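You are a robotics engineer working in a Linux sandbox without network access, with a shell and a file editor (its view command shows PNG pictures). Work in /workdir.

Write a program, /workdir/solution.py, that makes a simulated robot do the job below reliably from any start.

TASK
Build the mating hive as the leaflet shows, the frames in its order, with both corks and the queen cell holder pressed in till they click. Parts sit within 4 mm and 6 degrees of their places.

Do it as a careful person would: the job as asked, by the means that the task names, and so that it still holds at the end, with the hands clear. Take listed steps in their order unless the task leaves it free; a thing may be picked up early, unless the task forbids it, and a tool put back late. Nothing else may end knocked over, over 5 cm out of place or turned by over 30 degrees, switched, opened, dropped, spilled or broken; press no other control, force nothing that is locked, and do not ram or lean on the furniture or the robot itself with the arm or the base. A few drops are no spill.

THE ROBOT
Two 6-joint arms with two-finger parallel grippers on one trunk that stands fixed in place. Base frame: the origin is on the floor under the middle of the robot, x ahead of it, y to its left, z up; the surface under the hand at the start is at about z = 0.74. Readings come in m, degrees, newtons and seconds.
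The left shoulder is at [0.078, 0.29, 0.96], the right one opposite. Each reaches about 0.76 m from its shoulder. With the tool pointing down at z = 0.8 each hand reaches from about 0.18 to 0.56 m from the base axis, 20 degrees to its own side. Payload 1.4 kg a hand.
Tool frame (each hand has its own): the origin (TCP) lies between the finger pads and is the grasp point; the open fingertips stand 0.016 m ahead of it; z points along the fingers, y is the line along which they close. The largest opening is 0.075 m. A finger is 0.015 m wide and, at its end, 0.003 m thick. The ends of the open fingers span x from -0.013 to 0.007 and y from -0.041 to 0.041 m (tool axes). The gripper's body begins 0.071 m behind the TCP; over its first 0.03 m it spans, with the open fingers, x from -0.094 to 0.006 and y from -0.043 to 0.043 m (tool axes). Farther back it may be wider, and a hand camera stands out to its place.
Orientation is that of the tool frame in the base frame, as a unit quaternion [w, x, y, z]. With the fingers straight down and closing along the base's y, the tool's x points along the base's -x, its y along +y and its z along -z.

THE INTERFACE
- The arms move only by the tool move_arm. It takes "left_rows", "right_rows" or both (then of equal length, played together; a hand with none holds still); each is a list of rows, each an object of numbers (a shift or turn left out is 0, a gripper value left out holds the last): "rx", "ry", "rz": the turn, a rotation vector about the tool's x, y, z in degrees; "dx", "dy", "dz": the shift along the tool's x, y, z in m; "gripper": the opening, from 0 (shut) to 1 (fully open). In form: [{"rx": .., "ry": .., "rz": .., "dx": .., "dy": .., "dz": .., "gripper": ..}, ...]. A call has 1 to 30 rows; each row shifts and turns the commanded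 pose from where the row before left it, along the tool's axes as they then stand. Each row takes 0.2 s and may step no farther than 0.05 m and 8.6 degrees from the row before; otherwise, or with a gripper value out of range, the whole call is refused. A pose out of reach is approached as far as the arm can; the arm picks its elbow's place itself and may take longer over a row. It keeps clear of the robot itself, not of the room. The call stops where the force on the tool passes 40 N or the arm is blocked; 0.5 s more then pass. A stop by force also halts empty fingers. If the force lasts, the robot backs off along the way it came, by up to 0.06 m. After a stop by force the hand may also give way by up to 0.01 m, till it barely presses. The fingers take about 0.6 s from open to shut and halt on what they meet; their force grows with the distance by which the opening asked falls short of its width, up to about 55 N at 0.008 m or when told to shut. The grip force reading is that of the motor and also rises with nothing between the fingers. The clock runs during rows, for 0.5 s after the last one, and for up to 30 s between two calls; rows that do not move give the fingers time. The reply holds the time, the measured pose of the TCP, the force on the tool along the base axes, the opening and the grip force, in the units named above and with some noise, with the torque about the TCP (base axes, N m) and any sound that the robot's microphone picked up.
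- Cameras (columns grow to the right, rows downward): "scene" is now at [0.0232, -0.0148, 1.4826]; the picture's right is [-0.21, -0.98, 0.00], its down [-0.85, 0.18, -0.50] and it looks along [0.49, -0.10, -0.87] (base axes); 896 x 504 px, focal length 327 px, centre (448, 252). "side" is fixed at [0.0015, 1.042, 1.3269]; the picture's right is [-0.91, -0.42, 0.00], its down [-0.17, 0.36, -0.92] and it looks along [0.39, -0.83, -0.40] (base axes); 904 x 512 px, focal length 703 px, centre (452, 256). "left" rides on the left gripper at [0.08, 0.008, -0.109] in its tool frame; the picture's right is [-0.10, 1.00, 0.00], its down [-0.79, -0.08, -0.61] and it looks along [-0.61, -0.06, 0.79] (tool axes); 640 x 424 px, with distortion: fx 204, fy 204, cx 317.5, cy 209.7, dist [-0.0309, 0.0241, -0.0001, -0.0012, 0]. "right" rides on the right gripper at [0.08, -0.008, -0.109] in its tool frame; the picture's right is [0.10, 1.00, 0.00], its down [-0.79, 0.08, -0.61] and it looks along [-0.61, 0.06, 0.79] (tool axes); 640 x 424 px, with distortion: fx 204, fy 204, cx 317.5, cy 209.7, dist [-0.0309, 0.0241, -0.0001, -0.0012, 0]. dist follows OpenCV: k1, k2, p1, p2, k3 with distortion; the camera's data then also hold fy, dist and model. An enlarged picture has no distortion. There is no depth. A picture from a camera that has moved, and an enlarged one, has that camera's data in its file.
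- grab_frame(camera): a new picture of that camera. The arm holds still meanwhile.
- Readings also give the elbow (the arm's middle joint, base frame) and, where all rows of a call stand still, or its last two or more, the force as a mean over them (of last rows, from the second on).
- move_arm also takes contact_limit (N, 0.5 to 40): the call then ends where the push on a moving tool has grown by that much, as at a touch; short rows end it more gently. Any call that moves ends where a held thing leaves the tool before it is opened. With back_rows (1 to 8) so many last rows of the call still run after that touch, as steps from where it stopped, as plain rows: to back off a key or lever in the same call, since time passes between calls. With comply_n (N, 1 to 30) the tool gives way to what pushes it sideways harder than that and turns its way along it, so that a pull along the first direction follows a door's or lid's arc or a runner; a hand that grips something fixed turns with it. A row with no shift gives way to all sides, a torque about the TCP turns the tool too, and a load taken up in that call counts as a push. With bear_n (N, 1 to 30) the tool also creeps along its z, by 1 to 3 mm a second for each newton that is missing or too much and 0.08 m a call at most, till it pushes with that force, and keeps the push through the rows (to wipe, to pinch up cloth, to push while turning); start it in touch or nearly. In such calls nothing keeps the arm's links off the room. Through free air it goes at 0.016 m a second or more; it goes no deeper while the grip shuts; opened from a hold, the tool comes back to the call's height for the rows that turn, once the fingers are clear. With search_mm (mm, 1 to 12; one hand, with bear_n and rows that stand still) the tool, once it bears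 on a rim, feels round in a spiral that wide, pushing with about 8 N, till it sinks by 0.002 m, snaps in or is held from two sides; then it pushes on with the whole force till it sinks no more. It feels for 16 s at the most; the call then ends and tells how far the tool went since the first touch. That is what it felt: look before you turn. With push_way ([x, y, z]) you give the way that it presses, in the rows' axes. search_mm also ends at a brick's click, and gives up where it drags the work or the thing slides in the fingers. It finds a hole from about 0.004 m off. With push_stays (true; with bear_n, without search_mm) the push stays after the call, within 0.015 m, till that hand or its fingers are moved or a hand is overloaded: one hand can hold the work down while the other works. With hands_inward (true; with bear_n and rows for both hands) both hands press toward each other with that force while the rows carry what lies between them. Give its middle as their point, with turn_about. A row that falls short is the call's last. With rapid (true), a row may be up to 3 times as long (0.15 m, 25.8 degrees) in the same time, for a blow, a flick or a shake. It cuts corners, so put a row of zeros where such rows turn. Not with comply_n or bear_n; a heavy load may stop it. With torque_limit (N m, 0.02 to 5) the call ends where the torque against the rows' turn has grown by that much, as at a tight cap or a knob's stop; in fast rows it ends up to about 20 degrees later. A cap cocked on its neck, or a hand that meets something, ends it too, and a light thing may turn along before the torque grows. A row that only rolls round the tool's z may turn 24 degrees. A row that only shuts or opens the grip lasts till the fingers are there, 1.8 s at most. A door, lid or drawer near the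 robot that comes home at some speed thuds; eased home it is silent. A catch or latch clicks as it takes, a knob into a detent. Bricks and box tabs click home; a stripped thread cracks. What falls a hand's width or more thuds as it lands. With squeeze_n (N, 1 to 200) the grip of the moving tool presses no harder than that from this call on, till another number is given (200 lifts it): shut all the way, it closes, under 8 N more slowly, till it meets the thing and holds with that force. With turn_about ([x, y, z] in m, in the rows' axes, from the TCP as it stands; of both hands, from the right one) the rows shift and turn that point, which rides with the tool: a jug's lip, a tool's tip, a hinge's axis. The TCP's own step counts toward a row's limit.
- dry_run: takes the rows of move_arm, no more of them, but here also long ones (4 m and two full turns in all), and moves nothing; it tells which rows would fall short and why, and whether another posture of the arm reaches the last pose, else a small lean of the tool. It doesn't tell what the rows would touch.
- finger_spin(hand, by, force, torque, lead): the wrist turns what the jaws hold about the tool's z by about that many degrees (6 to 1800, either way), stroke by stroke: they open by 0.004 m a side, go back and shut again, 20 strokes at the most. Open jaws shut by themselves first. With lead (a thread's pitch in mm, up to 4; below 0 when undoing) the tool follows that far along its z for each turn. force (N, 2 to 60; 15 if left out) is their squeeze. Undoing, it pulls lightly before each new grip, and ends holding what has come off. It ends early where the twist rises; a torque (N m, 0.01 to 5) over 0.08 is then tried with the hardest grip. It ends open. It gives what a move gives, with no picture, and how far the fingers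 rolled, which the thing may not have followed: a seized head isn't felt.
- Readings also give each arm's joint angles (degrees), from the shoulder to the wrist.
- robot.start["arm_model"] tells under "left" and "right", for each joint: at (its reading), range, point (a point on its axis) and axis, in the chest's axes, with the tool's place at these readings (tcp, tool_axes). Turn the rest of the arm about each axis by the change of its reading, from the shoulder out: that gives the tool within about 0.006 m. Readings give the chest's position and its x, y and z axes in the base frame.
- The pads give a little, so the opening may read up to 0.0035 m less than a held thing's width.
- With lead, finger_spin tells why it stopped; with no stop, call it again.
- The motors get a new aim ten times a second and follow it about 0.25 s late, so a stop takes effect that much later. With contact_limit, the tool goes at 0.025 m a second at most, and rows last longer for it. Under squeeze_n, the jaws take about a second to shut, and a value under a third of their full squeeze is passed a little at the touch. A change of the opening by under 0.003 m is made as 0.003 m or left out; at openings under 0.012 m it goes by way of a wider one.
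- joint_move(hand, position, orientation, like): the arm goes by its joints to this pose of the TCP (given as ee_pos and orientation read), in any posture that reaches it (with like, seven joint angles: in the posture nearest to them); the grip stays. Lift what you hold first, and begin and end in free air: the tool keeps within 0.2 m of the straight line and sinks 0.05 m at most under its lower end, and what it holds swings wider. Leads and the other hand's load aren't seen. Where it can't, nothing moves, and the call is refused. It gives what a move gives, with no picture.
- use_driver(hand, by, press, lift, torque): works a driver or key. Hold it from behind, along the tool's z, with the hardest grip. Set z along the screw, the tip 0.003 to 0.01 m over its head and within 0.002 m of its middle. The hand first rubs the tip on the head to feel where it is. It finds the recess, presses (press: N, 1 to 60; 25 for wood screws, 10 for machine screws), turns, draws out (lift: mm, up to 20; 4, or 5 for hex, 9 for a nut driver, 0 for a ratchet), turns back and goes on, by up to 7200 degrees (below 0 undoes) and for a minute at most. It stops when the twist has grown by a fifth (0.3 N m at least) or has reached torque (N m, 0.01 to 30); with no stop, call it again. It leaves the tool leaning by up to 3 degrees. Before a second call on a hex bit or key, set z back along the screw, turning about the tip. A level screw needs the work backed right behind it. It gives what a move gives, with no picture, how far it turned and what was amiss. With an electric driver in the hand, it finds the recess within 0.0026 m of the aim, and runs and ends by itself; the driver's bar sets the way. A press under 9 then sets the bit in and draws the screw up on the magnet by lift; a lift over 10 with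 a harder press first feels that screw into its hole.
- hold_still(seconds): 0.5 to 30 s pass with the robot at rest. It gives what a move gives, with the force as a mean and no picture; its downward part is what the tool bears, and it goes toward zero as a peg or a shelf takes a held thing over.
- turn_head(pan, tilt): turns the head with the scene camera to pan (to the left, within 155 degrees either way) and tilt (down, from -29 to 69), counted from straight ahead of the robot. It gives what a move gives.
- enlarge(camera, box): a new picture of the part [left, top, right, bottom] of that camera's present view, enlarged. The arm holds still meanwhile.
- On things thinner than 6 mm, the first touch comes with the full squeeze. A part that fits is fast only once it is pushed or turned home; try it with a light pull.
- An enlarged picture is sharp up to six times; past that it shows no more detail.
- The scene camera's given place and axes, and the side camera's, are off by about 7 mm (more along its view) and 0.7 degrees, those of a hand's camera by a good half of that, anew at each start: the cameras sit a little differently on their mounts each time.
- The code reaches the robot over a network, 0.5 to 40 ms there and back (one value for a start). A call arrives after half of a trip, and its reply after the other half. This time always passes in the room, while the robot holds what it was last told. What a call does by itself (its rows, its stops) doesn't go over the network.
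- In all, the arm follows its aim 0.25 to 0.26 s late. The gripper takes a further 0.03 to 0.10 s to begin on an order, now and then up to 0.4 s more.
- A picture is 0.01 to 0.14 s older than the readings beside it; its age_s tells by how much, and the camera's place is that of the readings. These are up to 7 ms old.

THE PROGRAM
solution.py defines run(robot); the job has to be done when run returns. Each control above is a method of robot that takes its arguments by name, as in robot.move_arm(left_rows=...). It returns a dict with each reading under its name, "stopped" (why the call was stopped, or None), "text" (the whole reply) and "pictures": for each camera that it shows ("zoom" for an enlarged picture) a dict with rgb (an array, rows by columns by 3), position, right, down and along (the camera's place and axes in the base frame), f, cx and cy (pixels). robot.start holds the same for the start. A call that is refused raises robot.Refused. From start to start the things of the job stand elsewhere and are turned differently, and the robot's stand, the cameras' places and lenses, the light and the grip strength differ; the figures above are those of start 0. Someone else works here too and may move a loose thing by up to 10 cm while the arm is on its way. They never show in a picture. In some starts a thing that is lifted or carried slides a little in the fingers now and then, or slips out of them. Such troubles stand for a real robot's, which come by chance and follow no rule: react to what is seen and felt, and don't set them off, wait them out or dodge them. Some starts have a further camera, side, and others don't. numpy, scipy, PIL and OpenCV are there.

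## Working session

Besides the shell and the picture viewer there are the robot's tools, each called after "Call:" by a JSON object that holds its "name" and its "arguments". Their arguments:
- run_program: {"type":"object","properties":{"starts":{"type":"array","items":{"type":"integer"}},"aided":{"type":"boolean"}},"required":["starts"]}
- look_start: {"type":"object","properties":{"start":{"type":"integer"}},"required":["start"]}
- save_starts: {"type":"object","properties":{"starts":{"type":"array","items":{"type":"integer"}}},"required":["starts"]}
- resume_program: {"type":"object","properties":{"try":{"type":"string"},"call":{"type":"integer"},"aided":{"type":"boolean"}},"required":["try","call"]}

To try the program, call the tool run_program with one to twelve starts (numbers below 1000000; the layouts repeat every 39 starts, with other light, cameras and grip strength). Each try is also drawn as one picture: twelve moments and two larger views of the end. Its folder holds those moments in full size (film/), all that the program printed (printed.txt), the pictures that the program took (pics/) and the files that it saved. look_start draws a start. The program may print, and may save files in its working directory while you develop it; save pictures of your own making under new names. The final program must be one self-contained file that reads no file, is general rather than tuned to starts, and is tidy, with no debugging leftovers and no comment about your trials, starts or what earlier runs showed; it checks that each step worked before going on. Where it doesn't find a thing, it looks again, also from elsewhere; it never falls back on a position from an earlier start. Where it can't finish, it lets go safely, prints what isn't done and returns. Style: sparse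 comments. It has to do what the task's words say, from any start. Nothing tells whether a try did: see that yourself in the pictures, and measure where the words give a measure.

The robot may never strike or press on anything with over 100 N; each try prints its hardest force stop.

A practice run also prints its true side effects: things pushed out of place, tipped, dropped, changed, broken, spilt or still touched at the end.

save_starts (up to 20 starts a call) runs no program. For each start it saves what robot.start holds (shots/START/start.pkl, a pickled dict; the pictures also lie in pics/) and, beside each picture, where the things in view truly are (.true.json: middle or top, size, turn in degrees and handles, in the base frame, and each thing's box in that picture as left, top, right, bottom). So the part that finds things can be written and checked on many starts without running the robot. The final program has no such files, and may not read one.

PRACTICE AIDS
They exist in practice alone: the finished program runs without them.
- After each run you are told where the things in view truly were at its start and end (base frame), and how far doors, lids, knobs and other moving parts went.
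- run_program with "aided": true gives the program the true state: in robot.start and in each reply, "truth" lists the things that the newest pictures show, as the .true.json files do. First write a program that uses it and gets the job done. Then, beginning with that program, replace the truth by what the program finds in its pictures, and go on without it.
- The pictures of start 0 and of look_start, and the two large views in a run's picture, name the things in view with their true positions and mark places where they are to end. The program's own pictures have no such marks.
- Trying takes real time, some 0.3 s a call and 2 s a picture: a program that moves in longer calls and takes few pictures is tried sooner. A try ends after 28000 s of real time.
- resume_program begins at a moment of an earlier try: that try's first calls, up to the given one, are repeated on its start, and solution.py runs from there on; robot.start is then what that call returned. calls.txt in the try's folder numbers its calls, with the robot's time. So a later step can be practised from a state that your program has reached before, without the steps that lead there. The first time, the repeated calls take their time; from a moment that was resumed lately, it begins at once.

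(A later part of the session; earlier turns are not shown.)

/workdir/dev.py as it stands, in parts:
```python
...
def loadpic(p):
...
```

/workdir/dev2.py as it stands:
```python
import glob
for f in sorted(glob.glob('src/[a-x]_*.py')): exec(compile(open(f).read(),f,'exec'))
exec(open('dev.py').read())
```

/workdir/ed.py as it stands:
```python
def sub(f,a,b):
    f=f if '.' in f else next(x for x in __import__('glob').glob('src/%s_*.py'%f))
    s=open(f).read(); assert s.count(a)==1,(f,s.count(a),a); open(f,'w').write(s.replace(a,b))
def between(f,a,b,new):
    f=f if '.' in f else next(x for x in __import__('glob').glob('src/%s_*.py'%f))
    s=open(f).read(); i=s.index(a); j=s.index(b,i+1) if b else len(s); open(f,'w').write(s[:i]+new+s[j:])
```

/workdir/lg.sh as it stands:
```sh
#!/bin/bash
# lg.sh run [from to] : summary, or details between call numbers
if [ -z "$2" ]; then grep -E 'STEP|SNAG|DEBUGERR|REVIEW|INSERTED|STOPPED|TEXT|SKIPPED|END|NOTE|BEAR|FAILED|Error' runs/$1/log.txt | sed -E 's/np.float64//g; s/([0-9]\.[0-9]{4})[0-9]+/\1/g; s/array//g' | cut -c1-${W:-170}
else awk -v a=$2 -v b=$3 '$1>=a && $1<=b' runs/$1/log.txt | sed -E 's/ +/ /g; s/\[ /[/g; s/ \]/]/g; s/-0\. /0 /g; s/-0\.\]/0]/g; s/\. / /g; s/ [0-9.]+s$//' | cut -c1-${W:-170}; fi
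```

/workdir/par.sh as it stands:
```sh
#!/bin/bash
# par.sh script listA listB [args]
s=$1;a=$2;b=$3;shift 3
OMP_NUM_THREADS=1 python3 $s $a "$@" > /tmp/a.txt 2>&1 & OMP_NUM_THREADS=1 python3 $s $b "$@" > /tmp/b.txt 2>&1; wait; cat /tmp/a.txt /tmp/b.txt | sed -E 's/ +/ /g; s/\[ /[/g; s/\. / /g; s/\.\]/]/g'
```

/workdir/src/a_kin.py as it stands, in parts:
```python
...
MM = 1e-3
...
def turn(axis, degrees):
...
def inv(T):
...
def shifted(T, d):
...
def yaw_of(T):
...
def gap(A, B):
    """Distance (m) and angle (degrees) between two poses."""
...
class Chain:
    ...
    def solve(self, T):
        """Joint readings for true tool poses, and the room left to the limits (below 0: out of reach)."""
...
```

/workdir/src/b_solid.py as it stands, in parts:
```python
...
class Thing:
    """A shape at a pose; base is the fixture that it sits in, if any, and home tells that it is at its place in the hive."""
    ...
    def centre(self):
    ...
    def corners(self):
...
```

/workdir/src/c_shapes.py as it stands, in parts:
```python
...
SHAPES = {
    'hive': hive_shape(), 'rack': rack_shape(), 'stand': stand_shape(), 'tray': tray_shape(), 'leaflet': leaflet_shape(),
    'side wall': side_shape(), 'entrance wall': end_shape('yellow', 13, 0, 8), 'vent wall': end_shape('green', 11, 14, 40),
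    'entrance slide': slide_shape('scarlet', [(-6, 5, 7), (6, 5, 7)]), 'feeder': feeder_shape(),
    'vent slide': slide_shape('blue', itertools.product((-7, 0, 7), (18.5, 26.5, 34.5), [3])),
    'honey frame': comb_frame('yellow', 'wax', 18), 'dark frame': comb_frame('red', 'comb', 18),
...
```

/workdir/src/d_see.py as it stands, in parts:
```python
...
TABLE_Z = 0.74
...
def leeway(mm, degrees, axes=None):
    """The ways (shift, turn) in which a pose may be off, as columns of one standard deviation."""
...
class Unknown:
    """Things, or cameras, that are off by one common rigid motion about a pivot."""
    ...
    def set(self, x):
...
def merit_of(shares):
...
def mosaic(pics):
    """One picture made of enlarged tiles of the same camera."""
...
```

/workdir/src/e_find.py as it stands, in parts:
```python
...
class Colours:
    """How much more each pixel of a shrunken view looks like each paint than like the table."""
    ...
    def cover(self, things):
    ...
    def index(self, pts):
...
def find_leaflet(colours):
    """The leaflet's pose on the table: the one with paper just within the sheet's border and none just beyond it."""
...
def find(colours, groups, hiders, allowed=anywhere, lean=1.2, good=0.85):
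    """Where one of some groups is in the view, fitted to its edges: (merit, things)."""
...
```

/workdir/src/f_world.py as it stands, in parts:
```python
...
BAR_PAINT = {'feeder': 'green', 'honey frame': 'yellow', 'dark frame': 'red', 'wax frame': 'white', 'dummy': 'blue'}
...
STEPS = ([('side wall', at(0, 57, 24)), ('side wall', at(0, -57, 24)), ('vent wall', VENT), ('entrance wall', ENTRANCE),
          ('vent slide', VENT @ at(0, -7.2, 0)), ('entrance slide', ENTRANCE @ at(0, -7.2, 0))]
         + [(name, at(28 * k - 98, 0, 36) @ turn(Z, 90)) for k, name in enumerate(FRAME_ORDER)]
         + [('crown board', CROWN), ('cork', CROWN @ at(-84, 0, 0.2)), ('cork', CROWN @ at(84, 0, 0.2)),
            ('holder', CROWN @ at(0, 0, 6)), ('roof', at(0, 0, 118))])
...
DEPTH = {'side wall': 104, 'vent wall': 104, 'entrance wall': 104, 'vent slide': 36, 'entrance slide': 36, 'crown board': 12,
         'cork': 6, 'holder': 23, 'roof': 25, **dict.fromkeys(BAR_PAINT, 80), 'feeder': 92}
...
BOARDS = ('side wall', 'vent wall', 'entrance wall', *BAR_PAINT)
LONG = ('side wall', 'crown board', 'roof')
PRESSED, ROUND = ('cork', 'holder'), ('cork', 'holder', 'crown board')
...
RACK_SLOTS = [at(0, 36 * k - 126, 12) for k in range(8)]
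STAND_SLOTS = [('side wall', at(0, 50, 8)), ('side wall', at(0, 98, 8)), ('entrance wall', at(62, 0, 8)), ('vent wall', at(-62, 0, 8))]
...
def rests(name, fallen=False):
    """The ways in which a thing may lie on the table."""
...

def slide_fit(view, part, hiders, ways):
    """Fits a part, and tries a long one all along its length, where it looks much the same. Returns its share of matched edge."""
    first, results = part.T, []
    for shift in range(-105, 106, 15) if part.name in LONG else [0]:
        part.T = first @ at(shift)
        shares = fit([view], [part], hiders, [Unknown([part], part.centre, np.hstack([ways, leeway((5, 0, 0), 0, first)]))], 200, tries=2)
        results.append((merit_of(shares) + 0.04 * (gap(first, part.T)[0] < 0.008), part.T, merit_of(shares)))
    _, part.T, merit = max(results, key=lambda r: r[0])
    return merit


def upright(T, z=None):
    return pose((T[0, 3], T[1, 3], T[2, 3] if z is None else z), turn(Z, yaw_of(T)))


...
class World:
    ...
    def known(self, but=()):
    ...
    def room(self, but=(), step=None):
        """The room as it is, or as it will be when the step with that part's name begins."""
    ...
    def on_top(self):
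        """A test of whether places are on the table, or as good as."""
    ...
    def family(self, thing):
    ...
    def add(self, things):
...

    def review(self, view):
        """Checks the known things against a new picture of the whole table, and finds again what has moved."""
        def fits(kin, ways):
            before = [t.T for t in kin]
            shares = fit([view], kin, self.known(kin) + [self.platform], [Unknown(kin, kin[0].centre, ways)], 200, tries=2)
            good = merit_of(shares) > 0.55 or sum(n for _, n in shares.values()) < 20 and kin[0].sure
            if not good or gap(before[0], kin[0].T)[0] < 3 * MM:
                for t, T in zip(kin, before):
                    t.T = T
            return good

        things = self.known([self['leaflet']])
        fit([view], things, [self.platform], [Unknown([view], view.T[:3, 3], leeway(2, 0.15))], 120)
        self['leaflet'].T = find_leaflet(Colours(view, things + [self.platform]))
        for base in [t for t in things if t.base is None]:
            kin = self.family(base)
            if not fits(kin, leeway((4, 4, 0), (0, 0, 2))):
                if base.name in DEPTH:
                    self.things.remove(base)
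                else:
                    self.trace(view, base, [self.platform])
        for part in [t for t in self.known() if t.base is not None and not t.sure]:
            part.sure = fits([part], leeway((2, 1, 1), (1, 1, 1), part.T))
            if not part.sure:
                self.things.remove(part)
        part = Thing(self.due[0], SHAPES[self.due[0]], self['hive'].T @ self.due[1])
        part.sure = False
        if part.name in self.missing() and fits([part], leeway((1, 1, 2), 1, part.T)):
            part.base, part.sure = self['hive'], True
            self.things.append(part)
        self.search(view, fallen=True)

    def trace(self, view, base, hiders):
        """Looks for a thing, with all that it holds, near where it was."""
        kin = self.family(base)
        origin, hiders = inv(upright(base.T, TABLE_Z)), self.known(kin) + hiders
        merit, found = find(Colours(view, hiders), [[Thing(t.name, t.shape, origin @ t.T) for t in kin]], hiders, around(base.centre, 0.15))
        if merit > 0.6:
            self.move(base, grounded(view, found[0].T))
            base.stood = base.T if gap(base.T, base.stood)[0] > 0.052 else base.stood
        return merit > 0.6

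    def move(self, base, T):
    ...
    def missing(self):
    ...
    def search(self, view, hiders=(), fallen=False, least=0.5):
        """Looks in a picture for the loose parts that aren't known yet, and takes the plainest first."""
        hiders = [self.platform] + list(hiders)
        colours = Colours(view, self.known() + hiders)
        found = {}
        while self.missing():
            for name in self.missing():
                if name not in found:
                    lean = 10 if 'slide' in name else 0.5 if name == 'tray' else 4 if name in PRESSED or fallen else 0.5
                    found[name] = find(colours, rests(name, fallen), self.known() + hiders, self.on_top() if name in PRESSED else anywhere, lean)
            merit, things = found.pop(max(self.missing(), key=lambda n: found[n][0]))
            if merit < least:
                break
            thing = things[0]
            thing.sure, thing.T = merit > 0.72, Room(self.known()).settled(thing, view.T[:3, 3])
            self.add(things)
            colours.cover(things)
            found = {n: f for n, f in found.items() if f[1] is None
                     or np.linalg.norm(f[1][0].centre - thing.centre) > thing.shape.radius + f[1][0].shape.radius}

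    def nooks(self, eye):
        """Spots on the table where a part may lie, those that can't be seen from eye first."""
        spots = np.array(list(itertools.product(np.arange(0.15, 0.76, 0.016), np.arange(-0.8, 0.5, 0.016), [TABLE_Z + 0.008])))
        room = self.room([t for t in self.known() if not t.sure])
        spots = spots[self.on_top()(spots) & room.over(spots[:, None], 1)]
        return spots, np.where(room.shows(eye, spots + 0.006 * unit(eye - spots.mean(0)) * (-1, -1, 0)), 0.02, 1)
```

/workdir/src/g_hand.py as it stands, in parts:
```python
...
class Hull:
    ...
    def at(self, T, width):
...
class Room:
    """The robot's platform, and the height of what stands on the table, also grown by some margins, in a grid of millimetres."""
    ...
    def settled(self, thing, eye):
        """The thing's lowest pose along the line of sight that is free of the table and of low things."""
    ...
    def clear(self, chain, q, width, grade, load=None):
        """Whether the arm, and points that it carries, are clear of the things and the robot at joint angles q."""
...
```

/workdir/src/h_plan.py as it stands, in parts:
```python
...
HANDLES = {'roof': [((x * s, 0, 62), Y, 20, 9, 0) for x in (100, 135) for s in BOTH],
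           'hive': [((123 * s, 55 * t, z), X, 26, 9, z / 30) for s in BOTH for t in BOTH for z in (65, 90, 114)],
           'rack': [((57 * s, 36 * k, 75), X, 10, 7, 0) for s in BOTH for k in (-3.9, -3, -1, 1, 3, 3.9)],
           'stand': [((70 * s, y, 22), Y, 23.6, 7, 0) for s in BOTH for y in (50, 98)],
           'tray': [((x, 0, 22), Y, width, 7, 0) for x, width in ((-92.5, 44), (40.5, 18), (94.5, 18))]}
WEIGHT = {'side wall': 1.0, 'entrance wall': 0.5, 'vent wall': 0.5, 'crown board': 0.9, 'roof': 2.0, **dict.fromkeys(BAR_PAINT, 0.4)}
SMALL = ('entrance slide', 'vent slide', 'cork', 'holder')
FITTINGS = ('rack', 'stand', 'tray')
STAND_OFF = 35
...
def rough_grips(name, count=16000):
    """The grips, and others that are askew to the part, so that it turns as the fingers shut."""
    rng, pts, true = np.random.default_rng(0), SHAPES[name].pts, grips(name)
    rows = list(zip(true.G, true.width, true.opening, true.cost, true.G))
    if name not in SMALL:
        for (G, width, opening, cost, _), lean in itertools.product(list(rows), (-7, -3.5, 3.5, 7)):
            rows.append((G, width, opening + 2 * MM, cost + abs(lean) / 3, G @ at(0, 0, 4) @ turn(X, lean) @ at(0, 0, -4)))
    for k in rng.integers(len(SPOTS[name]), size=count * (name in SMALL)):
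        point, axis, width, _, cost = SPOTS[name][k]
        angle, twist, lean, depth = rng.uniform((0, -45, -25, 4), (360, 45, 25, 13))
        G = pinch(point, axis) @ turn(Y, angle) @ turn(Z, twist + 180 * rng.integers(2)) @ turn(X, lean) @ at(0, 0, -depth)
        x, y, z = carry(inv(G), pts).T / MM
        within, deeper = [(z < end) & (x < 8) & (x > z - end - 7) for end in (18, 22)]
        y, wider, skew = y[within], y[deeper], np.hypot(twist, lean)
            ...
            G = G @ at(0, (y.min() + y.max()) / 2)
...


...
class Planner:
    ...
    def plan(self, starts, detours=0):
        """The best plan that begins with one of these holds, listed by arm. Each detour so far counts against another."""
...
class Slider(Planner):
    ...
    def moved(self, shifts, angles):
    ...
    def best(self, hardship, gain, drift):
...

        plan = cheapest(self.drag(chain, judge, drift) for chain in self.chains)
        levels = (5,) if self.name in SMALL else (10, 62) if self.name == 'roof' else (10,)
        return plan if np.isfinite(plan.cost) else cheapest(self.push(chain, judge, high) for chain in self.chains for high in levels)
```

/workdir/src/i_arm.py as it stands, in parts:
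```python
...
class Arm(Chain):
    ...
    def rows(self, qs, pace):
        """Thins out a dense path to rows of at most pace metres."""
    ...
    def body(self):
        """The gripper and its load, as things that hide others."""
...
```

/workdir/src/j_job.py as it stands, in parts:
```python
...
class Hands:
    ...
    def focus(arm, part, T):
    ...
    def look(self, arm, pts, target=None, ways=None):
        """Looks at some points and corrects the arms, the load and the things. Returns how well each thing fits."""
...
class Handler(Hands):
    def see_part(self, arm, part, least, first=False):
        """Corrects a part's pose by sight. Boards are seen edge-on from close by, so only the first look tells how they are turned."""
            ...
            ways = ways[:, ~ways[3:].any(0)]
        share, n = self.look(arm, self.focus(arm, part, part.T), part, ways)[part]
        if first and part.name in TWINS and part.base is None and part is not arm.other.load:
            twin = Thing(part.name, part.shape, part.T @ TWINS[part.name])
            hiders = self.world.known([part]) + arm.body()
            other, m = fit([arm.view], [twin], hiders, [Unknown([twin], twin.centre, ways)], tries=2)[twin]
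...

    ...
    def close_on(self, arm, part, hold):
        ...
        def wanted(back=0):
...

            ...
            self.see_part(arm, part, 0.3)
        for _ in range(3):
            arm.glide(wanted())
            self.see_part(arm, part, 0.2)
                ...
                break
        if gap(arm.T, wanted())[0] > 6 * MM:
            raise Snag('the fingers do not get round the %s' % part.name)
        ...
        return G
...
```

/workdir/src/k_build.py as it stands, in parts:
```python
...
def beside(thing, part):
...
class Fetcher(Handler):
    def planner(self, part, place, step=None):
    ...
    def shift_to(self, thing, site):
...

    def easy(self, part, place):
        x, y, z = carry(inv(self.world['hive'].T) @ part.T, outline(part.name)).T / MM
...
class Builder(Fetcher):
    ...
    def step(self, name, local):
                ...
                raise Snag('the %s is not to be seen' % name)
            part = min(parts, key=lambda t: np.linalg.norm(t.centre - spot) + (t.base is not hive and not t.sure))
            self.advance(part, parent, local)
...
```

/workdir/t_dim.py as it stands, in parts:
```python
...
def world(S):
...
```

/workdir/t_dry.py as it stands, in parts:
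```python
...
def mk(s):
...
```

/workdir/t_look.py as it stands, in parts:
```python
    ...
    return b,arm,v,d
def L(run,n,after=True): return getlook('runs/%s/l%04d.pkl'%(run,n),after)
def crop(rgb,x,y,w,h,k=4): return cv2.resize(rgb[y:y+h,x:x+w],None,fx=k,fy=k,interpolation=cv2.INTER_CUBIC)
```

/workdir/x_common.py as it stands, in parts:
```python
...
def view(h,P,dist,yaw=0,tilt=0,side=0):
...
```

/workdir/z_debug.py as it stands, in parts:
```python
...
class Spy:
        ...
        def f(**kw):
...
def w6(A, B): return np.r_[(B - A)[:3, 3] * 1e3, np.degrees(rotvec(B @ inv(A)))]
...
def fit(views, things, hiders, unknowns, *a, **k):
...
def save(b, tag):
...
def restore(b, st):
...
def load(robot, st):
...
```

```bash
cd /workdir; python3 - <<'E'
from PIL import Image
ims=[Image.open('runs/023_start57/r%04d.jpg'%n).crop((650,150,1450,850)).resize((640,560)) for n in (95,115,134,154,171,191,211,231,305)]
m=Image.new('RGB',(1920,1680))
for i,im in enumerate(ims): m.paste(im,(i%3*640,i//3*560))
m.resize((1500,1312)).save('/tmp/m.jpg',quality=88)
E
W=170 ./lg.sh 023_start57 95 147
```

```text
 95 NOTE search [('side wall', array([568.3, 191.2, 746.1]), array([-0., -1., 0.]), np.True_)] missing []
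 95 REVIEW missing [] [('side wall', array([568.3, 191.2, 746.1]))]
 95 PLAN side wall NONE [0, 0]
 95 PLAN side wall NONE [0, 0]
 95 NOTE shove side wall [568.3 191.2 746.1]
 95 NOTE slide push 30.38435677527106 left [18.2 64 0 0 0 28.6]
 96 grip l [0.] ->0.0
 98 go l [18 50 79 26 83 60.] qerr [-0.1 -0.4 0.1 0.4 0 -0.4] sag [0 0 0.2 -0.5 -0.2 0.1]
 99 look l f517 arm[-0.5 2.5 2.7 0.1 -0.3 0.1] m0.76 | side wall 0.87/354 [0.6 -1.2 -0.1 -0.5 -0.1 -0.2]
 100 go l [20 56 72 27 83 62.] qerr [-0.1 0.3 -0.5 0.3 -0.1 -0.1] sag [0 -0.3 0.7 -0.8 -0.1 0.2]
 101 look l f514 arm[0.5 0.7 0 -0.2 -0.2 0.1] m0.78 | side wall 0.85/350 [0.3 -0.1 0 0 0 0.]
 102 glide l err [0 -0.8 1.1 -0.4 -0.1 -0.1] F [0.2 0.3 1.5]
 104 glide l err [1.5 -1.2 0.1 0.1 0 0.6] F [-1 0.2 0.2]
 105 glide l err [-0.1 1.1 -3.2 -0.2 0.1 0.1] F [-3.2 -0.2 -1.2]
 106 glide l err [-0.1 -0.5 -3.7 0.1 0.3 0.5] F [6.5 -0.3 -0.7]
 108 go l [-110 0 65 85 90 0.] qerr [0.2 -0.2 0.8 -1.1 0 0.8] sag [-0.2 0 -0.1 0.3 -0.1 -0.6]
 115 NOTE search [('side wall', array([568.8, 191.2, 746.3]), array([0., 1., 0.]), np.True_)] missing []
 115 REVIEW missing [] [('side wall', array([568.8, 191.2, 746.3]))]
 115 PLAN side wall NONE [0, 0]
 115 PLAN side wall NONE [0, 0]
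 115 NOTE shove side wall [568.8 191.2 746.3]
 115 NOTE slide push 31.47344953263162 left [-8.5 -18.8 0 0 0 1.5]
 116 grip l [0.] ->0.0
 118 go l [-6 53 70 43 87 95.] qerr [-0.3 -0.5 0.4 0 0 -0.9] sag [0.1 0.5 -0.5 0.3 -0.1 0.3]
 119 look l f315 arm[0.7 -0.5 0.8 -0.4 0.2 0.3] m0.72 | side wall 0.95/267 [-0.1 -0.7 0.5 -0.2 1 0.1]
 120 go l [-6 61 61 45 87 94.] qerr [0 0.2 0 -0.1 -0.2 0.1] sag [0.1 0.3 -0.5 0.4 0.1 0.2]
 121 look l f315 arm[0 -2.9 0.2 0 0.1 -0.3] m0.72 | side wall 0.95/278 [-0.1 0.3 0.1 0 0 0.]
 122 glide l err [-1 -0.4 0.1 -0.1 0.3 0.2] F [-0.6 0.2 1.3]
 123 glide l err [-1.4 1.1 -3.7 0.1 0.4 0.] F [4.2 0.6 -1.9]
 124 glide l err [0.2 0.1 -0.8 0.1 -0.2 0.4] F [-3.7 -0.5 0.8]
 125 glide l err [0 0.3 -4.1 0.1 0.2 0.] F [4.5 0.4 -1.6]
 127 go l [-110 0 65 85 90 0.] qerr [0 -0.1 0.4 -0.2 0 0.5] sag [0.1 0.5 -0.8 0.6 0.1 -0.3]
 134 NOTE search [] missing []
 134 REVIEW missing [] [('side wall', array([561.6, 170.1, 746.3]))]
 134 PLAN side wall NONE [0, 0]
 134 PLAN side wall NONE [0, 0]
 134 NOTE shove side wall [561.6 170.1 746.3]
 134 NOTE slide push 31.897359969742023 left [18 78.9 0 0 0 23.2]
 135 grip l [0.] ->0.0
 137 go l [25 51 68 37 88 25.] qerr [0.1 0.8 -2 1.4 0.1 -0.5] sag [0.1 -0.4 1.1 -0.8 0 0.2]
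 138 look l f315 arm[1 2.7 1.2 0.5 -0.3 0.3] m0.75 | side wall 0.91/280 [-0.3 -0.2 1.4 -0.1 0.5 0.1]
 139 go l [26 60 61 36 88 27.] qerr [0 -0.6 1.5 -0.9 0.2 0.1] sag [0 0.3 -0.4 0.1 -0.2 0.1]
 140 look l f313 arm[0.3 0.4 0.2 0.2 -0.2 0.1] m0.72 | side wall 0.83/265 [-0.2 -0.3 0.2 0 0 0.]
 141 glide l err [-0.8 -0.2 0.7 0.1 -0.1 0.] F [-4.4 1.8 0.7]
 143 glide l err [2.1 -3.2 0.7 -0.8 -0.1 0.3] F [5.8 -2.7 0.2]
 144 glide l err [1 0.1 -2.6 -0.2 -0.2 -0.3] F [6 -0.8 -1.5]
 145 glide l err [0.5 -1.1 -3 -0.2 0.3 0.3] F [5.8 -0.8 -0.7]
 147 go l [-110 0 65 85 90 0.] qerr [-0.2 0.1 0.5 -0.5 -0.3 0.2] sag [0.2 0.1 -0.9 0.7 0.1 -0.1]
```

View /tmp/m.jpg

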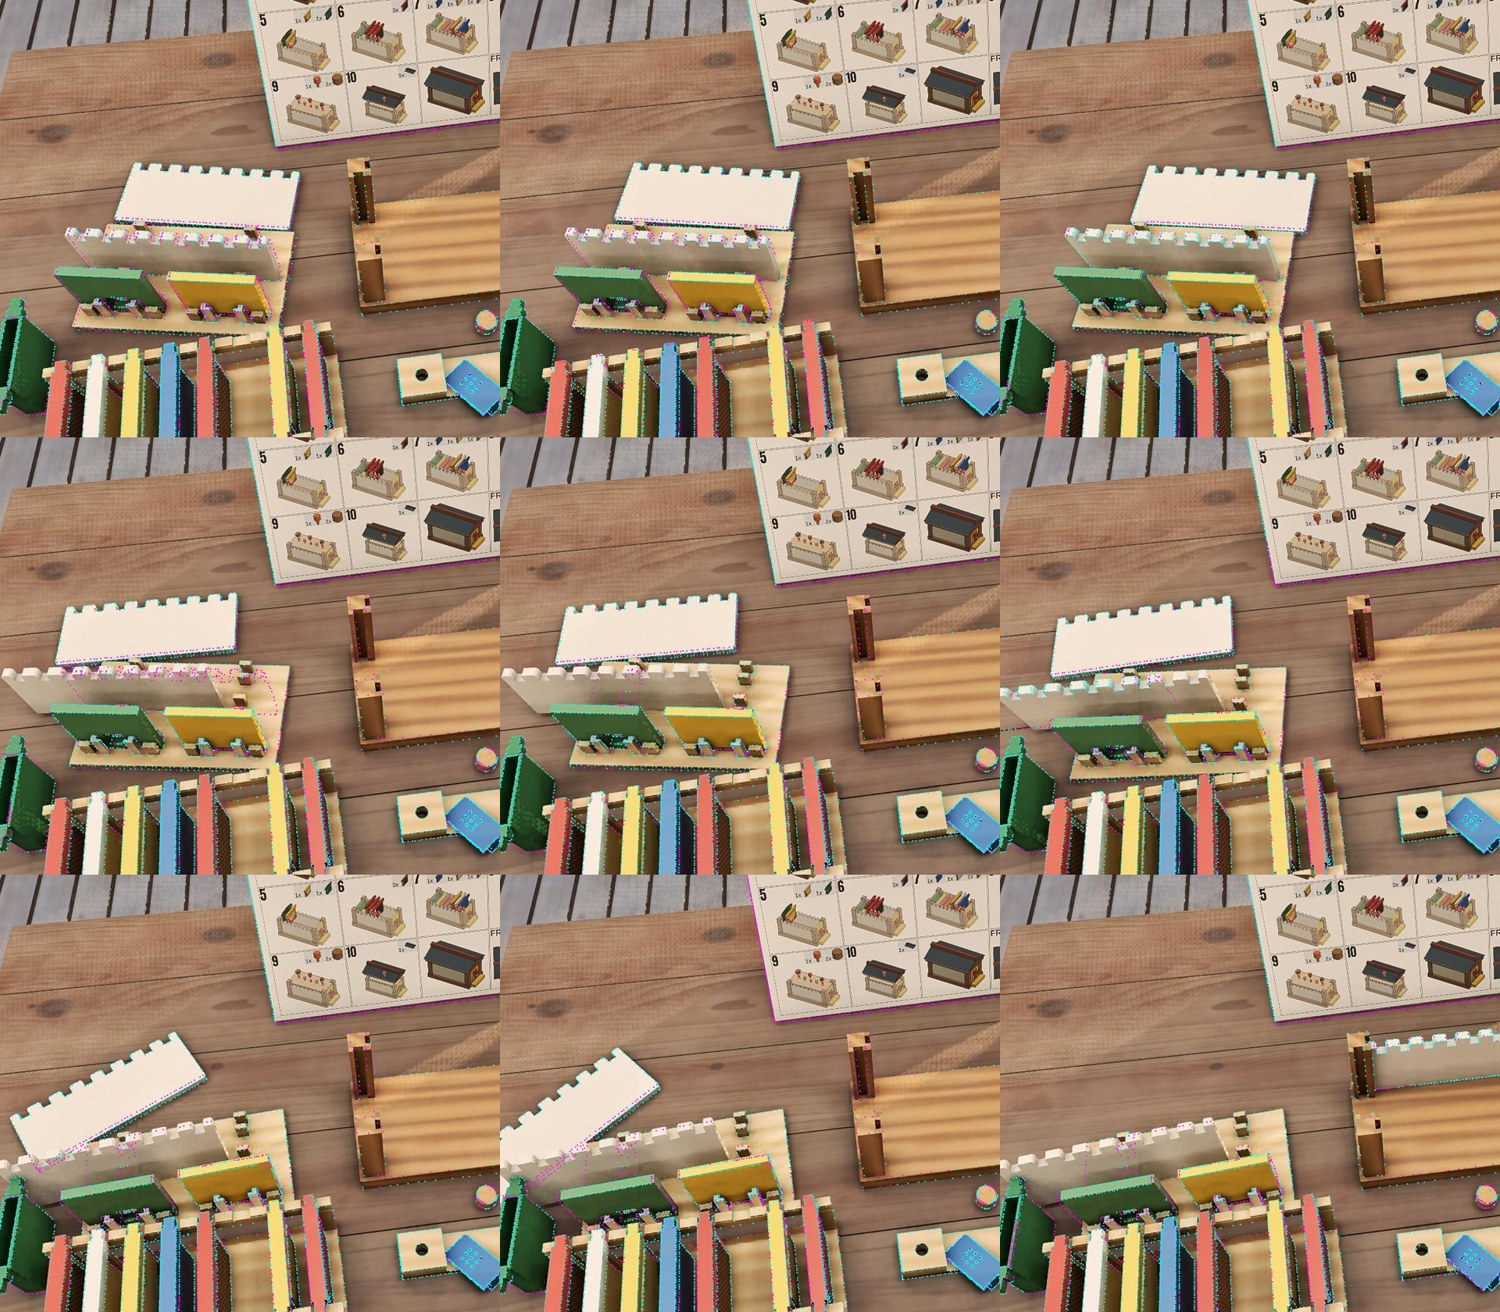

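```bash
cd /workdir; cat > /tmp/p2.py <<'E'
exec(open('ed.py').read())
between('f','def slide_fit(','def upright(','''def slide(view, part, hiders, ways):
    """A long part looks much the same all along. This moves it along its length if it clearly fits better there."""
    first = part.T
    results = [(0, first)]
    for shift in range(-105, 106, 15) if part.name in LONG else ():
        part.T = first @ at(shift)
        shares = fit([view], [part], hiders, [Unknown([part], part.centre, np.hstack([ways, leeway((5, 0, 0), 0, first)]))], 200, tries=2)
        results.append((merit_of(shares) + 0.04, first) if gap(first, part.T)[0] < 0.01 else (merit_of(shares), part.T))
    merit, T = max(results, key=lambda r: r[0])
    part.T = T if merit > 0.55 else first


''')
between('f','    def review(self, view):','    def trace(','''    def review(self, view):
        """Checks the known things against a new picture of the whole table, and finds again what has moved."""
        def fits(kin, ways):
            first, before, hiders = kin[0], [t.T for t in kin], self.known(kin) + [self.platform]
            if not first.sure:
                slide(view, first, hiders, ways)
            shares = fit([view], kin, hiders, [Unknown(kin, first.centre, ways)], 200, tries=2)
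            good = merit_of(shares) > 0.55 or sum(n for _, n in shares.values()) < 20 and first.sure
            first.sure |= merit_of(shares) > 0.65 and first.name not in SMALL
            if not good or gap(before[0], first.T)[0] < 3 * MM:
                for t, T in zip(kin, before):
                    t.T = T
            return good

        leaflet = self['leaflet']
        things = self.known([leaflet])
        fit([view], things, [self.platform], [Unknown([view], view.T[:3, 3], leeway(2, 0.15))], 120)
        T = find_leaflet(Colours(view, things + [self.platform]))
        leaflet.T = T if gap(T, leaflet.T)[0] < 0.13 else leaflet.T
        for base in [t for t in things if t.base is None]:
            if not fits(self.family(base), leeway((4, 4, 0), (0, 0, 2))):
                if base.name in DEPTH:
                    self.things.remove(base)
                else:
                    self.trace(view, base, [self.platform])
        for part in [t for t in self.known() if t.base is not None and not t.sure]:
            part.sure = fits([part], leeway((2, 1, 1), (1, 1, 1), part.T))
            if not part.sure:
                self.things.remove(part)
        for part in self.seats():
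            if fits([part], leeway((3, 3, 4), 2, part.T) if part.name == 'roof' else leeway((1, 1, 2), 1, part.T)):
                part.sure = True
                self.things.append(part)
        self.search(view, fallen=True)

    def seats(self):
        """The missing parts at the free places off the table where they may be."""
        slots = [('hive', *self.due)] + [('stand', *slot) for slot in STAND_SLOTS] + [('rack', name, T) for name in BAR_PAINT for T in RACK_SLOTS]
        for base, name, local in slots:
            if self[base] and name in self.missing():
                part = Thing(name, SHAPES[name], self[base].T @ local)
                part.base, part.sure = self[base], False
                if not any({name, t.name} <= set(BOARDS) and np.all(np.abs((inv(part.T) @ t.T)[:3, 3]) < (0.11, 0.008, 0.03)) for t in self.known()):
                    yield part

''')
between('f','        hiders = [self.platform] + list(hiders)\n','    def nooks(','''        hiders, on_top = [self.platform] + list(hiders), self.on_top()
        colours = Colours(view, self.known() + hiders)
        found = {}
        while self.missing():
            for name in set(self.missing()) - set(found):
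                lean = 10 if 'slide' in name else 0.5 if name == 'tray' else 4 if name in PRESSED or fallen else 0.5
                allowed = on_top if name in PRESSED else anywhere if name in SMALL or not fallen else lambda x: on_top(x) & (x[:, 0] > 0.17)
                found[name] = find(colours, rests(name, fallen), self.known() + hiders, allowed, lean)
            merit, things = found.pop(max(self.missing(), key=lambda n: found[n][0]))
            if merit < least:
                break
            thing = things[0]
            slide(view, thing, self.known() + hiders, leeway(3, 1))
            thing.sure, thing.T = merit > 0.72, Room(self.known()).settled(thing, view.T[:3, 3])
            if fallen and thing.name not in SMALL and thing.corners[:, 2].min() < TABLE_Z - 0.008:
                found[thing.name] = 0, None
                continue
            self.add(things)
            colours.cover(things)
            found = {n: f for n, f in found.items() if f[1] is None
                     or np.linalg.norm(f[1][0].centre - thing.centre) > thing.shape.radius + f[1][0].shape.radius}

''')
sub('h',"SMALL = ('entrance slide', 'vent slide', 'cork', 'holder')\n","")
sub('f',"LONG = ('side wall', 'crown board', 'roof')","SMALL, LONG = ('entrance slide', 'vent slide', 'cork', 'holder'), ('side wall', 'crown board', 'roof')")
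sub('j','''        share, n = self.look(arm, self.focus(arm, part, part.T), part, ways)[part]
        if first and''','''        share, n = self.look(arm, self.focus(arm, part, part.T), part, ways)[part]
        if first and share < 0.9 and part is not arm.other.load:
            slide(arm.view, part, self.world.known([part]) + arm.body(), ways)
        if first and''')
sub('j',"if gap(arm.T, wanted())[0] > 6 * MM:","if gap(arm.T, wanted())[0] > (4 if part.name in PRESSED else 6) * MM:")
sub('h','''itertools.product(list(rows), (-7, -3.5, 3.5, 7)):
            rows.append((G, width, opening + 2 * MM, cost + abs(lean) / 3, G @ at(0, 0, 4) @ turn(X, lean) @ at(0, 0, -4)))''',
'''itertools.product(list(rows), (-13, -7, -3.5, 3.5, 7, 13)):
            wider = max(2, abs(lean) / 3) * MM
            rows.append((G, width, opening + wider, cost + abs(lean) / 3, G @ at(0, 0, 4) @ turn(X, lean) @ at(0, 0, -4)))''')
sub('h',"levels = (5,) if self.name in SMALL else (10, 62) if self.name == 'roof' else (10,)","levels = (10, 62) if self.name == 'roof' else (10,) if self.name in HANDLES else (5,)")
sub('k',"np.linalg.norm(t.centre - spot) + (t.base is not hive and not t.sure))","np.linalg.norm(t.centre - spot) + (t.base is not hive and not t.sure) + (name in BOARDS and t.T[2, 2] < 0.9))")
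between('k','        for _ in range(3):\n            for thing, home in self.homes','    def easy(','''        for thing in 3 * [t for t in self.world.known() if t.name in FITTINGS]:
            thing.stood = self.homes.get(thing, thing.stood)
            shift, angle = gap(thing.T, thing.stood)
            if shift > 0.044 or angle > 24:
                self.shift_to(thing, thing.stood)

''')
E
python3 /tmp/p2.py; cat > t_e.py <<'E'
exec(open('t_look.py').read())
def show(run,n):
    b,arm,v,d=L(run,n,False); arm.picture=lambda pts:setattr(arm,'view',v) or v
    part=b.world.things[d['args'][2]]; T=part.T; t0=time.time()
    try: b.see_part(arm,part,0.45,True)
    except Snag as e: print(e)
    print(run,n,part.name,w6(T,part.T).round(1),'%.1fs'%(time.time()-t0))
show('023_start103',823);show('023_start103',794);show('023_start57',159)
b,arm,v,d=L('023_start50',328)
w=b.world;p=[t for t in w.things if t.name=='feeder']
b0,*_=L('023_start50',310); 
p=Thing('feeder',SHAPES['feeder'],b0.world['feeder'].T); p.T=shifted(p.T,np.array([194.4,202.6,780.6])*MM-p.centre); p.sure=True; print(b0.world['feeder'].centre,yaw_of(p.T))
w.things.append(p)
place=w['hive'].T@STEPS[6][1]
pl=b.planner(p,place); t0=time.time()
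picks=pl.picks(p.T,[0.03*Z],rough_grips('feeder'));print([(len(h),h.cost[:3]) for h in picks.values()],time.time()-t0)
P=pl.plan(picks);print(P.kind,P.cost,time.time()-t0)
E
python3 t_e.py
```

```text
023_start103 823 roof [-8.2 72.2 -1.2  0.  -0.  -0.2] 0.6s
023_start103 794 roof [ 0.2 -1.1  0.  -0.1  0.1 -0.2] 0.2s
the side wall is not where it was
023_start57 159 side wall [-0.4  0.5  0.   0.2  1.2  0.2] 1.7s
[0.2  0.21 0.78] -86.82364560330785
[(0, array([], dtype=float64)), (15, array([7.88, 8.22, 8.26]))] 0.7850232124328613
set down 14.914369651859023 1.5582127571105957
```

```bash
cd /workdir; grep -n -A14 "def loadpic" dev.py; ls runs/023_start57/pics | sed -n '1,3p;200,203p'; sed -n '165,172p' runs/023_start57/calls.txt | cut -c1-150; cat t_mos.py | head -20
```

```text
5:def loadpic(p):
6-    p=p[:-4] if p.endswith('.png') else p
7-    d=json.load(open(p+'.json'));d['rgb']=np.array(Image.open(p+'.png').convert('RGB'));return d
8-def draw(v,things,hiders=(),k=1,col=(0,255,255),most=3000):
9-    im=cv2.resize(v.rgb,None,fx=k,fy=k,interpolation=cv2.INTER_CUBIC) if k!=1 else v.rgb.copy()
10-    if things:
11-        e=Edges(v,things,hiders,4,most)
12-        if len(e.uv):
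13-            f,s=e.match(np.zeros(len(e.uv)),2)
14-            for (u,w),ok in zip(np.round((e.uv+0.5)*k-0.5).astype(int),(np.abs(f)<1.6)&(s>0.15)):
15-                im[w:w+2,u:u+2]=col if ok else (255,0,255)
16-    return im
17-def topview(w):
18-    im=cv2.cvtColor((255-w.room().height.clip(0,1500)/1500*200-30*(w.room().height>0)).astype(np.uint8),cv2.COLOR_GRAY2RGB)[::-1,::-1].copy()
19-    cv2.polylines(im,[tp(w.table)],True,(255,0,0));return im
000_left.json
000_left.png
000_right.json
286_zoom.png
289_zoom.json
289_zoom.png
294_zoom.json
165 415.8 s turn_head
166 415.8 s enlarge
167 415.8 s enlarge
168 415.9 s enlarge
169 415.9 s enlarge
170 415.9 s enlarge
171 416.0 s enlarge
172 424.3 s move_arm
exec(open('dev2.py').read())
def mos(s,run=None):
    run=run or ('007' if s<10 else '013' if s<20 else '017')
    return mosaic([loadpic(p) for p in sorted(glob.glob('runs/%s_start%d/pics/*zoom.png'%(run,s)))[:6]])
if __name__=='__main__':
    V=[mos(s) for s in range(10)]
    print([(v.size,round(v.f)) for v in V])
    mont([v.rgb for v in V[:8]],2,scale=0.37)
```

```bash
cd /workdir; cat > t_rv.py <<'E'
"""t_rv.py run:call[:unsure name] ... : replays the review that ended at that call, from the last look before it"""
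exec(open('t_look.py').read())
for arg in sys.argv[1:]:
    run,n,*names=arg.split(':');n=int(n)
    k=max(int(f[-8:-4]) for f in glob.glob('runs/%s/l0*.pkl'%run)+glob.glob('runs/%s/l1*.pkl'%run) if int(f[-8:-4])<n)
    b,arm,v,d=L(run,k);w=b.world
    for a in b.arms:
        if a.load is not None: 
            p=a.load;a.load=None;p.sure=False
            b0,a0,*_=L(run,max(j for j in range(k-12,k) if os.path.exists('runs/%s/l%04d.pkl'%(run,j)) and all(x.load is None for x in L(run,j)[0].arms)))
            p.T=b0.world.things[w.things.index(p)].T
    tgt=d['args'][2]
    if names: w.things[tgt].sure=False
    view=mosaic([loadpic('runs/%s/pics/%03d_zoom.png'%(run,j)) for j in range(n-5,n+1)]);view.T=view.told@w.level
    c={t:(t.T,t.sure) for t in w.known()};t0=time.time()
    w.review(view)
    print(arg,'missing',w.missing(),[(t.name,(t.centre*1e3).round(),t.base and t.base.name,bool(t.sure)) for t in w.known() if t not in c or gap(c[t][0],t.T)[0]>0.002 or c[t][1]!=t.sure],'%.0fs'%(time.time()-t0),flush=True)
E
python3 t_rv.py 023_start57:171:u 023_start57:305 023_start103:817 & python3 t_rv.py 023_start103:880:u 023_start103:912 023_start50:325 023_start57:95; wait
```

```text
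Traceback (most recent call last):
  File "/workdir/t_rv.py", line 14, in <module>
    view=mosaic([loadpic('runs/%s/pics/%03d_zoom.png'%(run,j)) for j in range(n-5,n+1)]);view.T=view.told@w.level
                 ~~~~~~~^^^^^^^^^^^^^^^^^^^^^^^^^^^^^^^^^^^^^^
  File "<string>", line 7, in loadpic
FileNotFoundError: [Errno 2] No such file or directory: 'runs/023_start57/pics/166_zoom.json'
Traceback (most recent call last):
  File "/workdir/t_rv.py", line 14, in <module>
    view=mosaic([loadpic('runs/%s/pics/%03d_zoom.png'%(run,j)) for j in range(n-5,n+1)]);view.T=view.told@w.level
                 ~~~~~~~^^^^^^^^^^^^^^^^^^^^^^^^^^^^^^^^^^^^^^
  File "<string>", line 7, in loadpic
FileNotFoundError: [Errno 2] No such file or directory: 'runs/023_start103/pics/878_zoom.json'
```

```bash
cd /workdir; ls runs/023_start57/pics | grep png | tr '\n' ' ' | sed 's/_zoom.png//g' | cut -c1-900; echo; ls runs/023_start103/pics | grep png | tr '\n' ' ' | sed 's/_zoom.png//g' | tail -c 700; echo; grep -c enlarge runs/023_start103/calls.txt; grep -n enlarge runs/023_start103/calls.txt | tail -3
```

```text
000_left.png 000_right.png 000_scene.png 000_side.png 011 012 013 014 015 016 022 023 025 028 037 038 040 043 049 055 059 065 067 069 071 078 087 095 097 099 102 105 114 115 116 117 118 119 124 126 136 137 138 139 140 141 146 148 157 158 159 160 161 162 167 169 179 180 181 182 183 184 190 198 199 200 201 202 203 208 210 220 221 222 223 224 225 230 232 242 243 244 245 246 247 251 253 263 264 265 266 267 268 273 275 277 279 281 283 286 289 294 296 298 305 309 311 313 321 326 329 333 336 342 343 344 345 346 347 352 354 361 362 363 364 365 366 368 369 370 371 372 373 375 376 377 378 379 380 382 383 384 385 386 387 389 390 391 392 393 394 397 398 399 400 401 402 

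495 498 501 504 506 509 511 516 522 524 526 529 533 539 546 548 550 552 555 558 562 564 569 572 574 576 578 580 583 586 590 592 597 603 605 607 610 612 619 626 628 630 633 636 639 642 647 650 652 654 656 659 662 665 667 669 674 678 680 682 684 687 690 692 694 697 702 706 708 710 714 717 719 721 725 728 730 734 738 740 744 749 752 754 757 760 762 764 768 771 773 777 786 788 790 792 794 797 800 806 810 812 814 816 818 820 823 826 829 831 836 843 845 849 854 856 858 860 862 865 872 873 874 875 876 877 881 884 886 888 890 893 897 899 900 903 904 906 907 909 910 913 914 917 918 921 922 926 927 931 937 938 939 940 941 942 945 949 951 954 956 958 964 970 971 972 973 974 975 979 986 988 992 998 999 
353
997:997 2312.3 s enlarge
1000:1000 2327.1 s enlarge
1005:1005 2350.3 s enlarge
```

```bash
cd /workdir; python3 - <<'E'
s=open('t_rv.py').read()
s=s.replace("view=mosaic([loadpic('runs/%s/pics/%03d_zoom.png'%(run,j)) for j in range(n-5,n+1)])","calls=[int(l.split()[0]) for l in open('runs/%s/calls.txt'%run) if 'enlarge' in l];pics=sorted(glob.glob('runs/%s/pics/*_zoom.png'%run),key=lambda p:int(p.split('/')[-1].split('_')[0]));i=calls.index(n);assert len(calls)==len(pics),(len(calls),len(pics))\n    view=mosaic([loadpic(p) for p in pics[i-5:i+1]])")
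open('t_rv.py','w').write(s)
E
python3 t_rv.py 023_start57:171:u 023_start57:305 023_start103:817 & python3 t_rv.py 023_start103:880:u 023_start103:912 023_start50:325 023_start57:95; wait
```

```text
023_start57:171:u missing [] [('side wall', array([465., 282., 794.]), 'stand', True)] 2s
023_start57:305 missing [] [('leaflet', array([ 717., -105.,  876.]), None, True), ('side wall', array([416., 273., 797.]), 'stand', True)] 3s
023_start103:817 missing [] [('roof', array([ 502., -649.,  776.]), None, True), ('leaflet', array([ 742., -276.,  876.]), None, True)] 2s
023_start103:880:u missing [] [('roof', array([ 491., -317.,  890.]), 'hive', True)] 9s
023_start103:912 missing ['roof'] [] 4s
023_start50:325 missing [] [('feeder', array([194., 203., 780.]), None, True)] 2s
023_start57:95 missing [] [('side wall', array([568., 191., 746.]), None, True)] 4s
```

```bash
cd /workdir; cat > t_e.py <<'E'
exec(open('t_dry.py').read().split("if __name__=='__main__'")[0])
for s in map(int,sys.argv[1].split(',')):
    b=mk(s);w=b.world;h=w['hive'];x=h.T[0,3];T0=h.T
    for t in w.known():
        if t.name in SMALL and t.centre[0]>x+0.03 and beside(h,t):
            out=[]
            for d in (0,0.042):
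                w.move(h,shifted(T0,-d*X))
                pk=b.planner(t,h.T).picks(t.T,[0.03*Z],rough_grips(t.name))
                out.append((round(min([k.cost[0] for k in pk.values() if len(k)]+[99]),1),sum(len(k) for k in pk.values())))
            w.move(h,T0)
            print(s,t.name,'hive',(h.T[:2,3]*1e3).round(),'rel',((t.centre-h.T[:3,3])[:2]*1e3).round(),out,flush=True)
E
./par.sh t_e.py $(seq -s, 0 19) $(seq -s, 20 38)
```

```text
1 cork hive [439 -180] rel [124 66] [(np.float64(0.4), 201), (np.float64(0.4), 278)]
2 cork hive [492 -142] rel [108 -119] [(np.float64(3.7), 13), (np.float64(0.6), 215)]
2 cork hive [492 -142] rel [129 134] [(99, 0), (np.float64(2.7), 24)]
3 cork hive [446 -146] rel [121 64] [(np.float64(0.6), 163), (np.float64(0.6), 238)]
3 cork hive [446 -146] rel [137 -213] [(np.float64(0.4), 275), (np.float64(0.4), 346)]
5 cork hive [493 -284] rel [113 -85] [(np.float64(1.6), 66), (np.float64(0.6), 213)]
6 holder hive [572 -190] rel [124 -29] [(np.float64(5.5), 3), (np.float64(5.5), 3)]
7 vent slide hive [490 -145] rel [155 1] [(np.float64(1.4), 48), (np.float64(1.4), 47)]
8 vent slide hive [440 -136] rel [127 -26] [(np.float64(0.9), 153), (np.float64(0.9), 163)]
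8 cork hive [440 -136] rel [126 82] [(np.float64(0.6), 117), (np.float64(0.6), 178)]
12 holder hive [440 -137] rel [149 93] [(np.float64(1.6), 7), (np.float64(0.9), 13)]
12 cork hive [440 -137] rel [115 -55] [(np.float64(0.4), 283), (np.float64(0.4), 462)]
15 vent slide hive [437 -80] rel [119 73] [(np.float64(1.1), 62), (np.float64(1.1), 145)]
16 entrance slide hive [435 -144] rel [136 -65] [(np.float64(1.6), 77), (np.float64(3.0), 88)]
17 cork hive [542 -181] rel [108 -25] [(np.float64(0.6), 43), (np.float64(0.6), 69)]
17 entrance slide hive [542 -181] rel [114 -130] [(np.float64(15.3), 1), (np.float64(4.6), 13)]
18 cork hive [435 -136] rel [137 45] [(np.float64(0.6), 184), (np.float64(0.6), 265)]
19 cork hive [431 -251] rel [115 11] [(np.float64(0.4), 450), (np.float64(0.4), 597)]
21 cork hive [439 -293] rel [131 -109] [(np.float64(0.4), 226), (np.float64(0.4), 459)]
22 holder hive [450 -249] rel [112 -23] [(np.float64(1.4), 60), (np.float64(0.4), 140)]
22 cork hive [450 -249] rel [129 -87] [(np.float64(0.4), 192), (np.float64(0.4), 370)]
24 entrance slide hive [442 -199] rel [154 -111] [(np.float64(0.9), 208), (np.float64(0.9), 305)]
26 holder hive [438 -189] rel [127 59] [(np.float64(0.8), 39), (np.float64(0.8), 45)]
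26 vent slide hive [438 -189] rel [126 -49] [(np.float64(0.8), 149), (np.float64(0.8), 382)]
27 cork hive [483 -151] rel [101 -108] [(np.float64(4.5), 25), (np.float64(0.4), 255)]
27 cork hive [483 -151] rel [103 32] [(np.float64(0.6), 99), (np.float64(0.6), 201)]
30 cork hive [542 -192] rel [127 -11] [(np.float64(2.0), 44), (np.float64(2.0), 47)]
Traceback (most recent call last):
 File "/workdir/t_e.py", line 3, in <module>
 b=mk(s);w=b.world;h=w['hive'];x=h.T[0,3];T0=h.T
 File "<string>", line 54, in mk
 File "<string>", line 4, in mkworld
KeyError: 32
```

```bash
cd /workdir; cat > t_e2.py <<'E'
exec(open('t_look.py').read())
for run in ['021_start%d'%s for s in range(32,39)]+['023_start76']:
    f='runs/%s/ck_-1.pkl'%run
    b=Builder(R);restore(b,pickle.load(open(f,'rb'))['st']);w=b.world;h=w['hive'];x=h.T[0,3];T0=h.T
    for t in w.known():
        if t.name in SMALL and t.centre[0]>x+0.03 and beside(h,t):
            out=[]
            for d in (0,0.042):
                w.move(h,shifted(T0,-d*X))
                pk=b.planner(t,h.T).picks(t.T,[0.03*Z],rough_grips(t.name))
                out.append((float(round(min([k.cost[0] for k in pk.values() if len(k)]+[99]),1)),sum(len(k) for k in pk.values())))
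            w.move(h,T0)
            print(run,t.name,'hive',(h.T[:2,3]*1e3).round(),'rel',((t.centre-h.T[:3,3])[:2]*1e3).round(),out,flush=True)
E
python3 t_e2.py
```

```text
021_start32 entrance slide hive [ 443. -301.] rel [131.  48.] [(0.8, 189), (0.8, 239)]
021_start33 holder hive [ 541. -251.] rel [ 53. 176.] [(10.6, 1), (99.0, 0)]
021_start34 vent slide hive [ 588. -291.] rel [120. -88.] [(99.0, 0), (11.2, 1)]
021_start35 cork hive [ 543. -187.] rel [ 109. -211.] [(0.7, 67), (0.7, 79)]
021_start35 cork hive [ 543. -187.] rel [121. -28.] [(1.7, 55), (1.7, 62)]
021_start36 holder hive [ 494. -145.] rel [112.  15.] [(3.6, 9), (3.2, 12)]
021_start36 cork hive [ 494. -145.] rel [  68. -209.] [(0.4, 264), (0.4, 372)]
021_start37 holder hive [ 534. -183.] rel [124.  88.] [(4.8, 2), (4.8, 2)]
023_start76 holder hive [ 542. -200.] rel [126.  86.] [(4.9, 2), (4.9, 2)]
```

```bash
cd /workdir; cat > t_e2.py <<'E'
exec(open('t_look.py').read())
Room.GRADES=Room.GRADES+((0,2),)
t0=time.time();rough_grips('holder',80000);print(time.time()-t0,len(rough_grips('holder')),len(rough_grips('holder',80000)))
for run in ['023_start76','021_start37','021_start36']:
    f='runs/%s/ck_-1.pkl'%run
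    b=Builder(R);restore(b,pickle.load(open(f,'rb'))['st']);w=b.world;h=w['hive'];x=h.T[0,3];T0=h.T
    t=w['holder']
    for d in (0,0.042):
        w.move(h,shifted(T0,-d*X));pl=b.planner(t,h.T)
        pk=pl.picks(t.T,[0.03*Z],rough_grips(t.name,80000))
        for c,k in pk.items():
            if len(k):
                T=t.T@k.G; ok=np.ones(len(k),bool)
                for back in (0,17,35): ok&=pl.room.clear(c,c.solve(T@at(0,0,-back))[0],k.opening,4)
                print(run,d,c.hand,len(k),k.cost[:6].round(1),'roomy',ok[:12].astype(int),k.cost[ok][:4].round(1),'tip depth',(16-np.linalg.norm(k.G[:6,:3,3]-(0,0,.0085),axis=1)*1e3).round(1))
    w.move(h,T0)
E
python3 t_e2.py
```

```text
13.425206661224365 9917 45337
023_start76 0 right 8 [4.9 5.2 5.8 5.9 6.3 6.6] roomy [0 0 1 0 1 0 0 0] [5.8 6.3] tip depth [2.5 4.7 6.6 3.8 5.  6.4]
023_start76 0.042 right 9 [4.6 4.9 5.2 5.8 5.9 6.3] roomy [1 1 1 1 0 1 0 0 1] [4.6 4.9 5.2 5.8] tip depth [3.1 2.5 4.7 6.6 3.8 5. ]
021_start37 0 right 10 [4.7 4.8 5.6 5.7 5.9 6.4] roomy [0 0 1 0 0 0 0 0 0 1] [ 5.6 10.5] tip depth [4.7 2.5 6.6 5.  3.8 6.4]
021_start37 0.042 right 11 [4.3 4.7 4.8 5.6 5.7 5.9] roomy [1 1 0 1 1 0 0 0 0 1 1] [4.3 4.7 5.6 5.7] tip depth [3.1 4.7 2.5 6.6 5.  3.8]
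021_start36 0 right 61 [3.6 3.7 3.7 3.8 4.  4.1] roomy [0 1 0 0 1 1 1 0 1 1 1 1] [3.7 4.  4.1 4.1] tip depth [3.5 4.2 3.7 3.3 3.4 3.3]
021_start36 0.042 right 84 [3.2 3.6 3.6 3.7 3.7 3.8] roomy [1 1 0 1 1 1 1 0 0 1 1 1] [3.2 3.6 3.7 3.7] tip depth [2.5 3.5 4.8 4.2 3.7 3.3]
```

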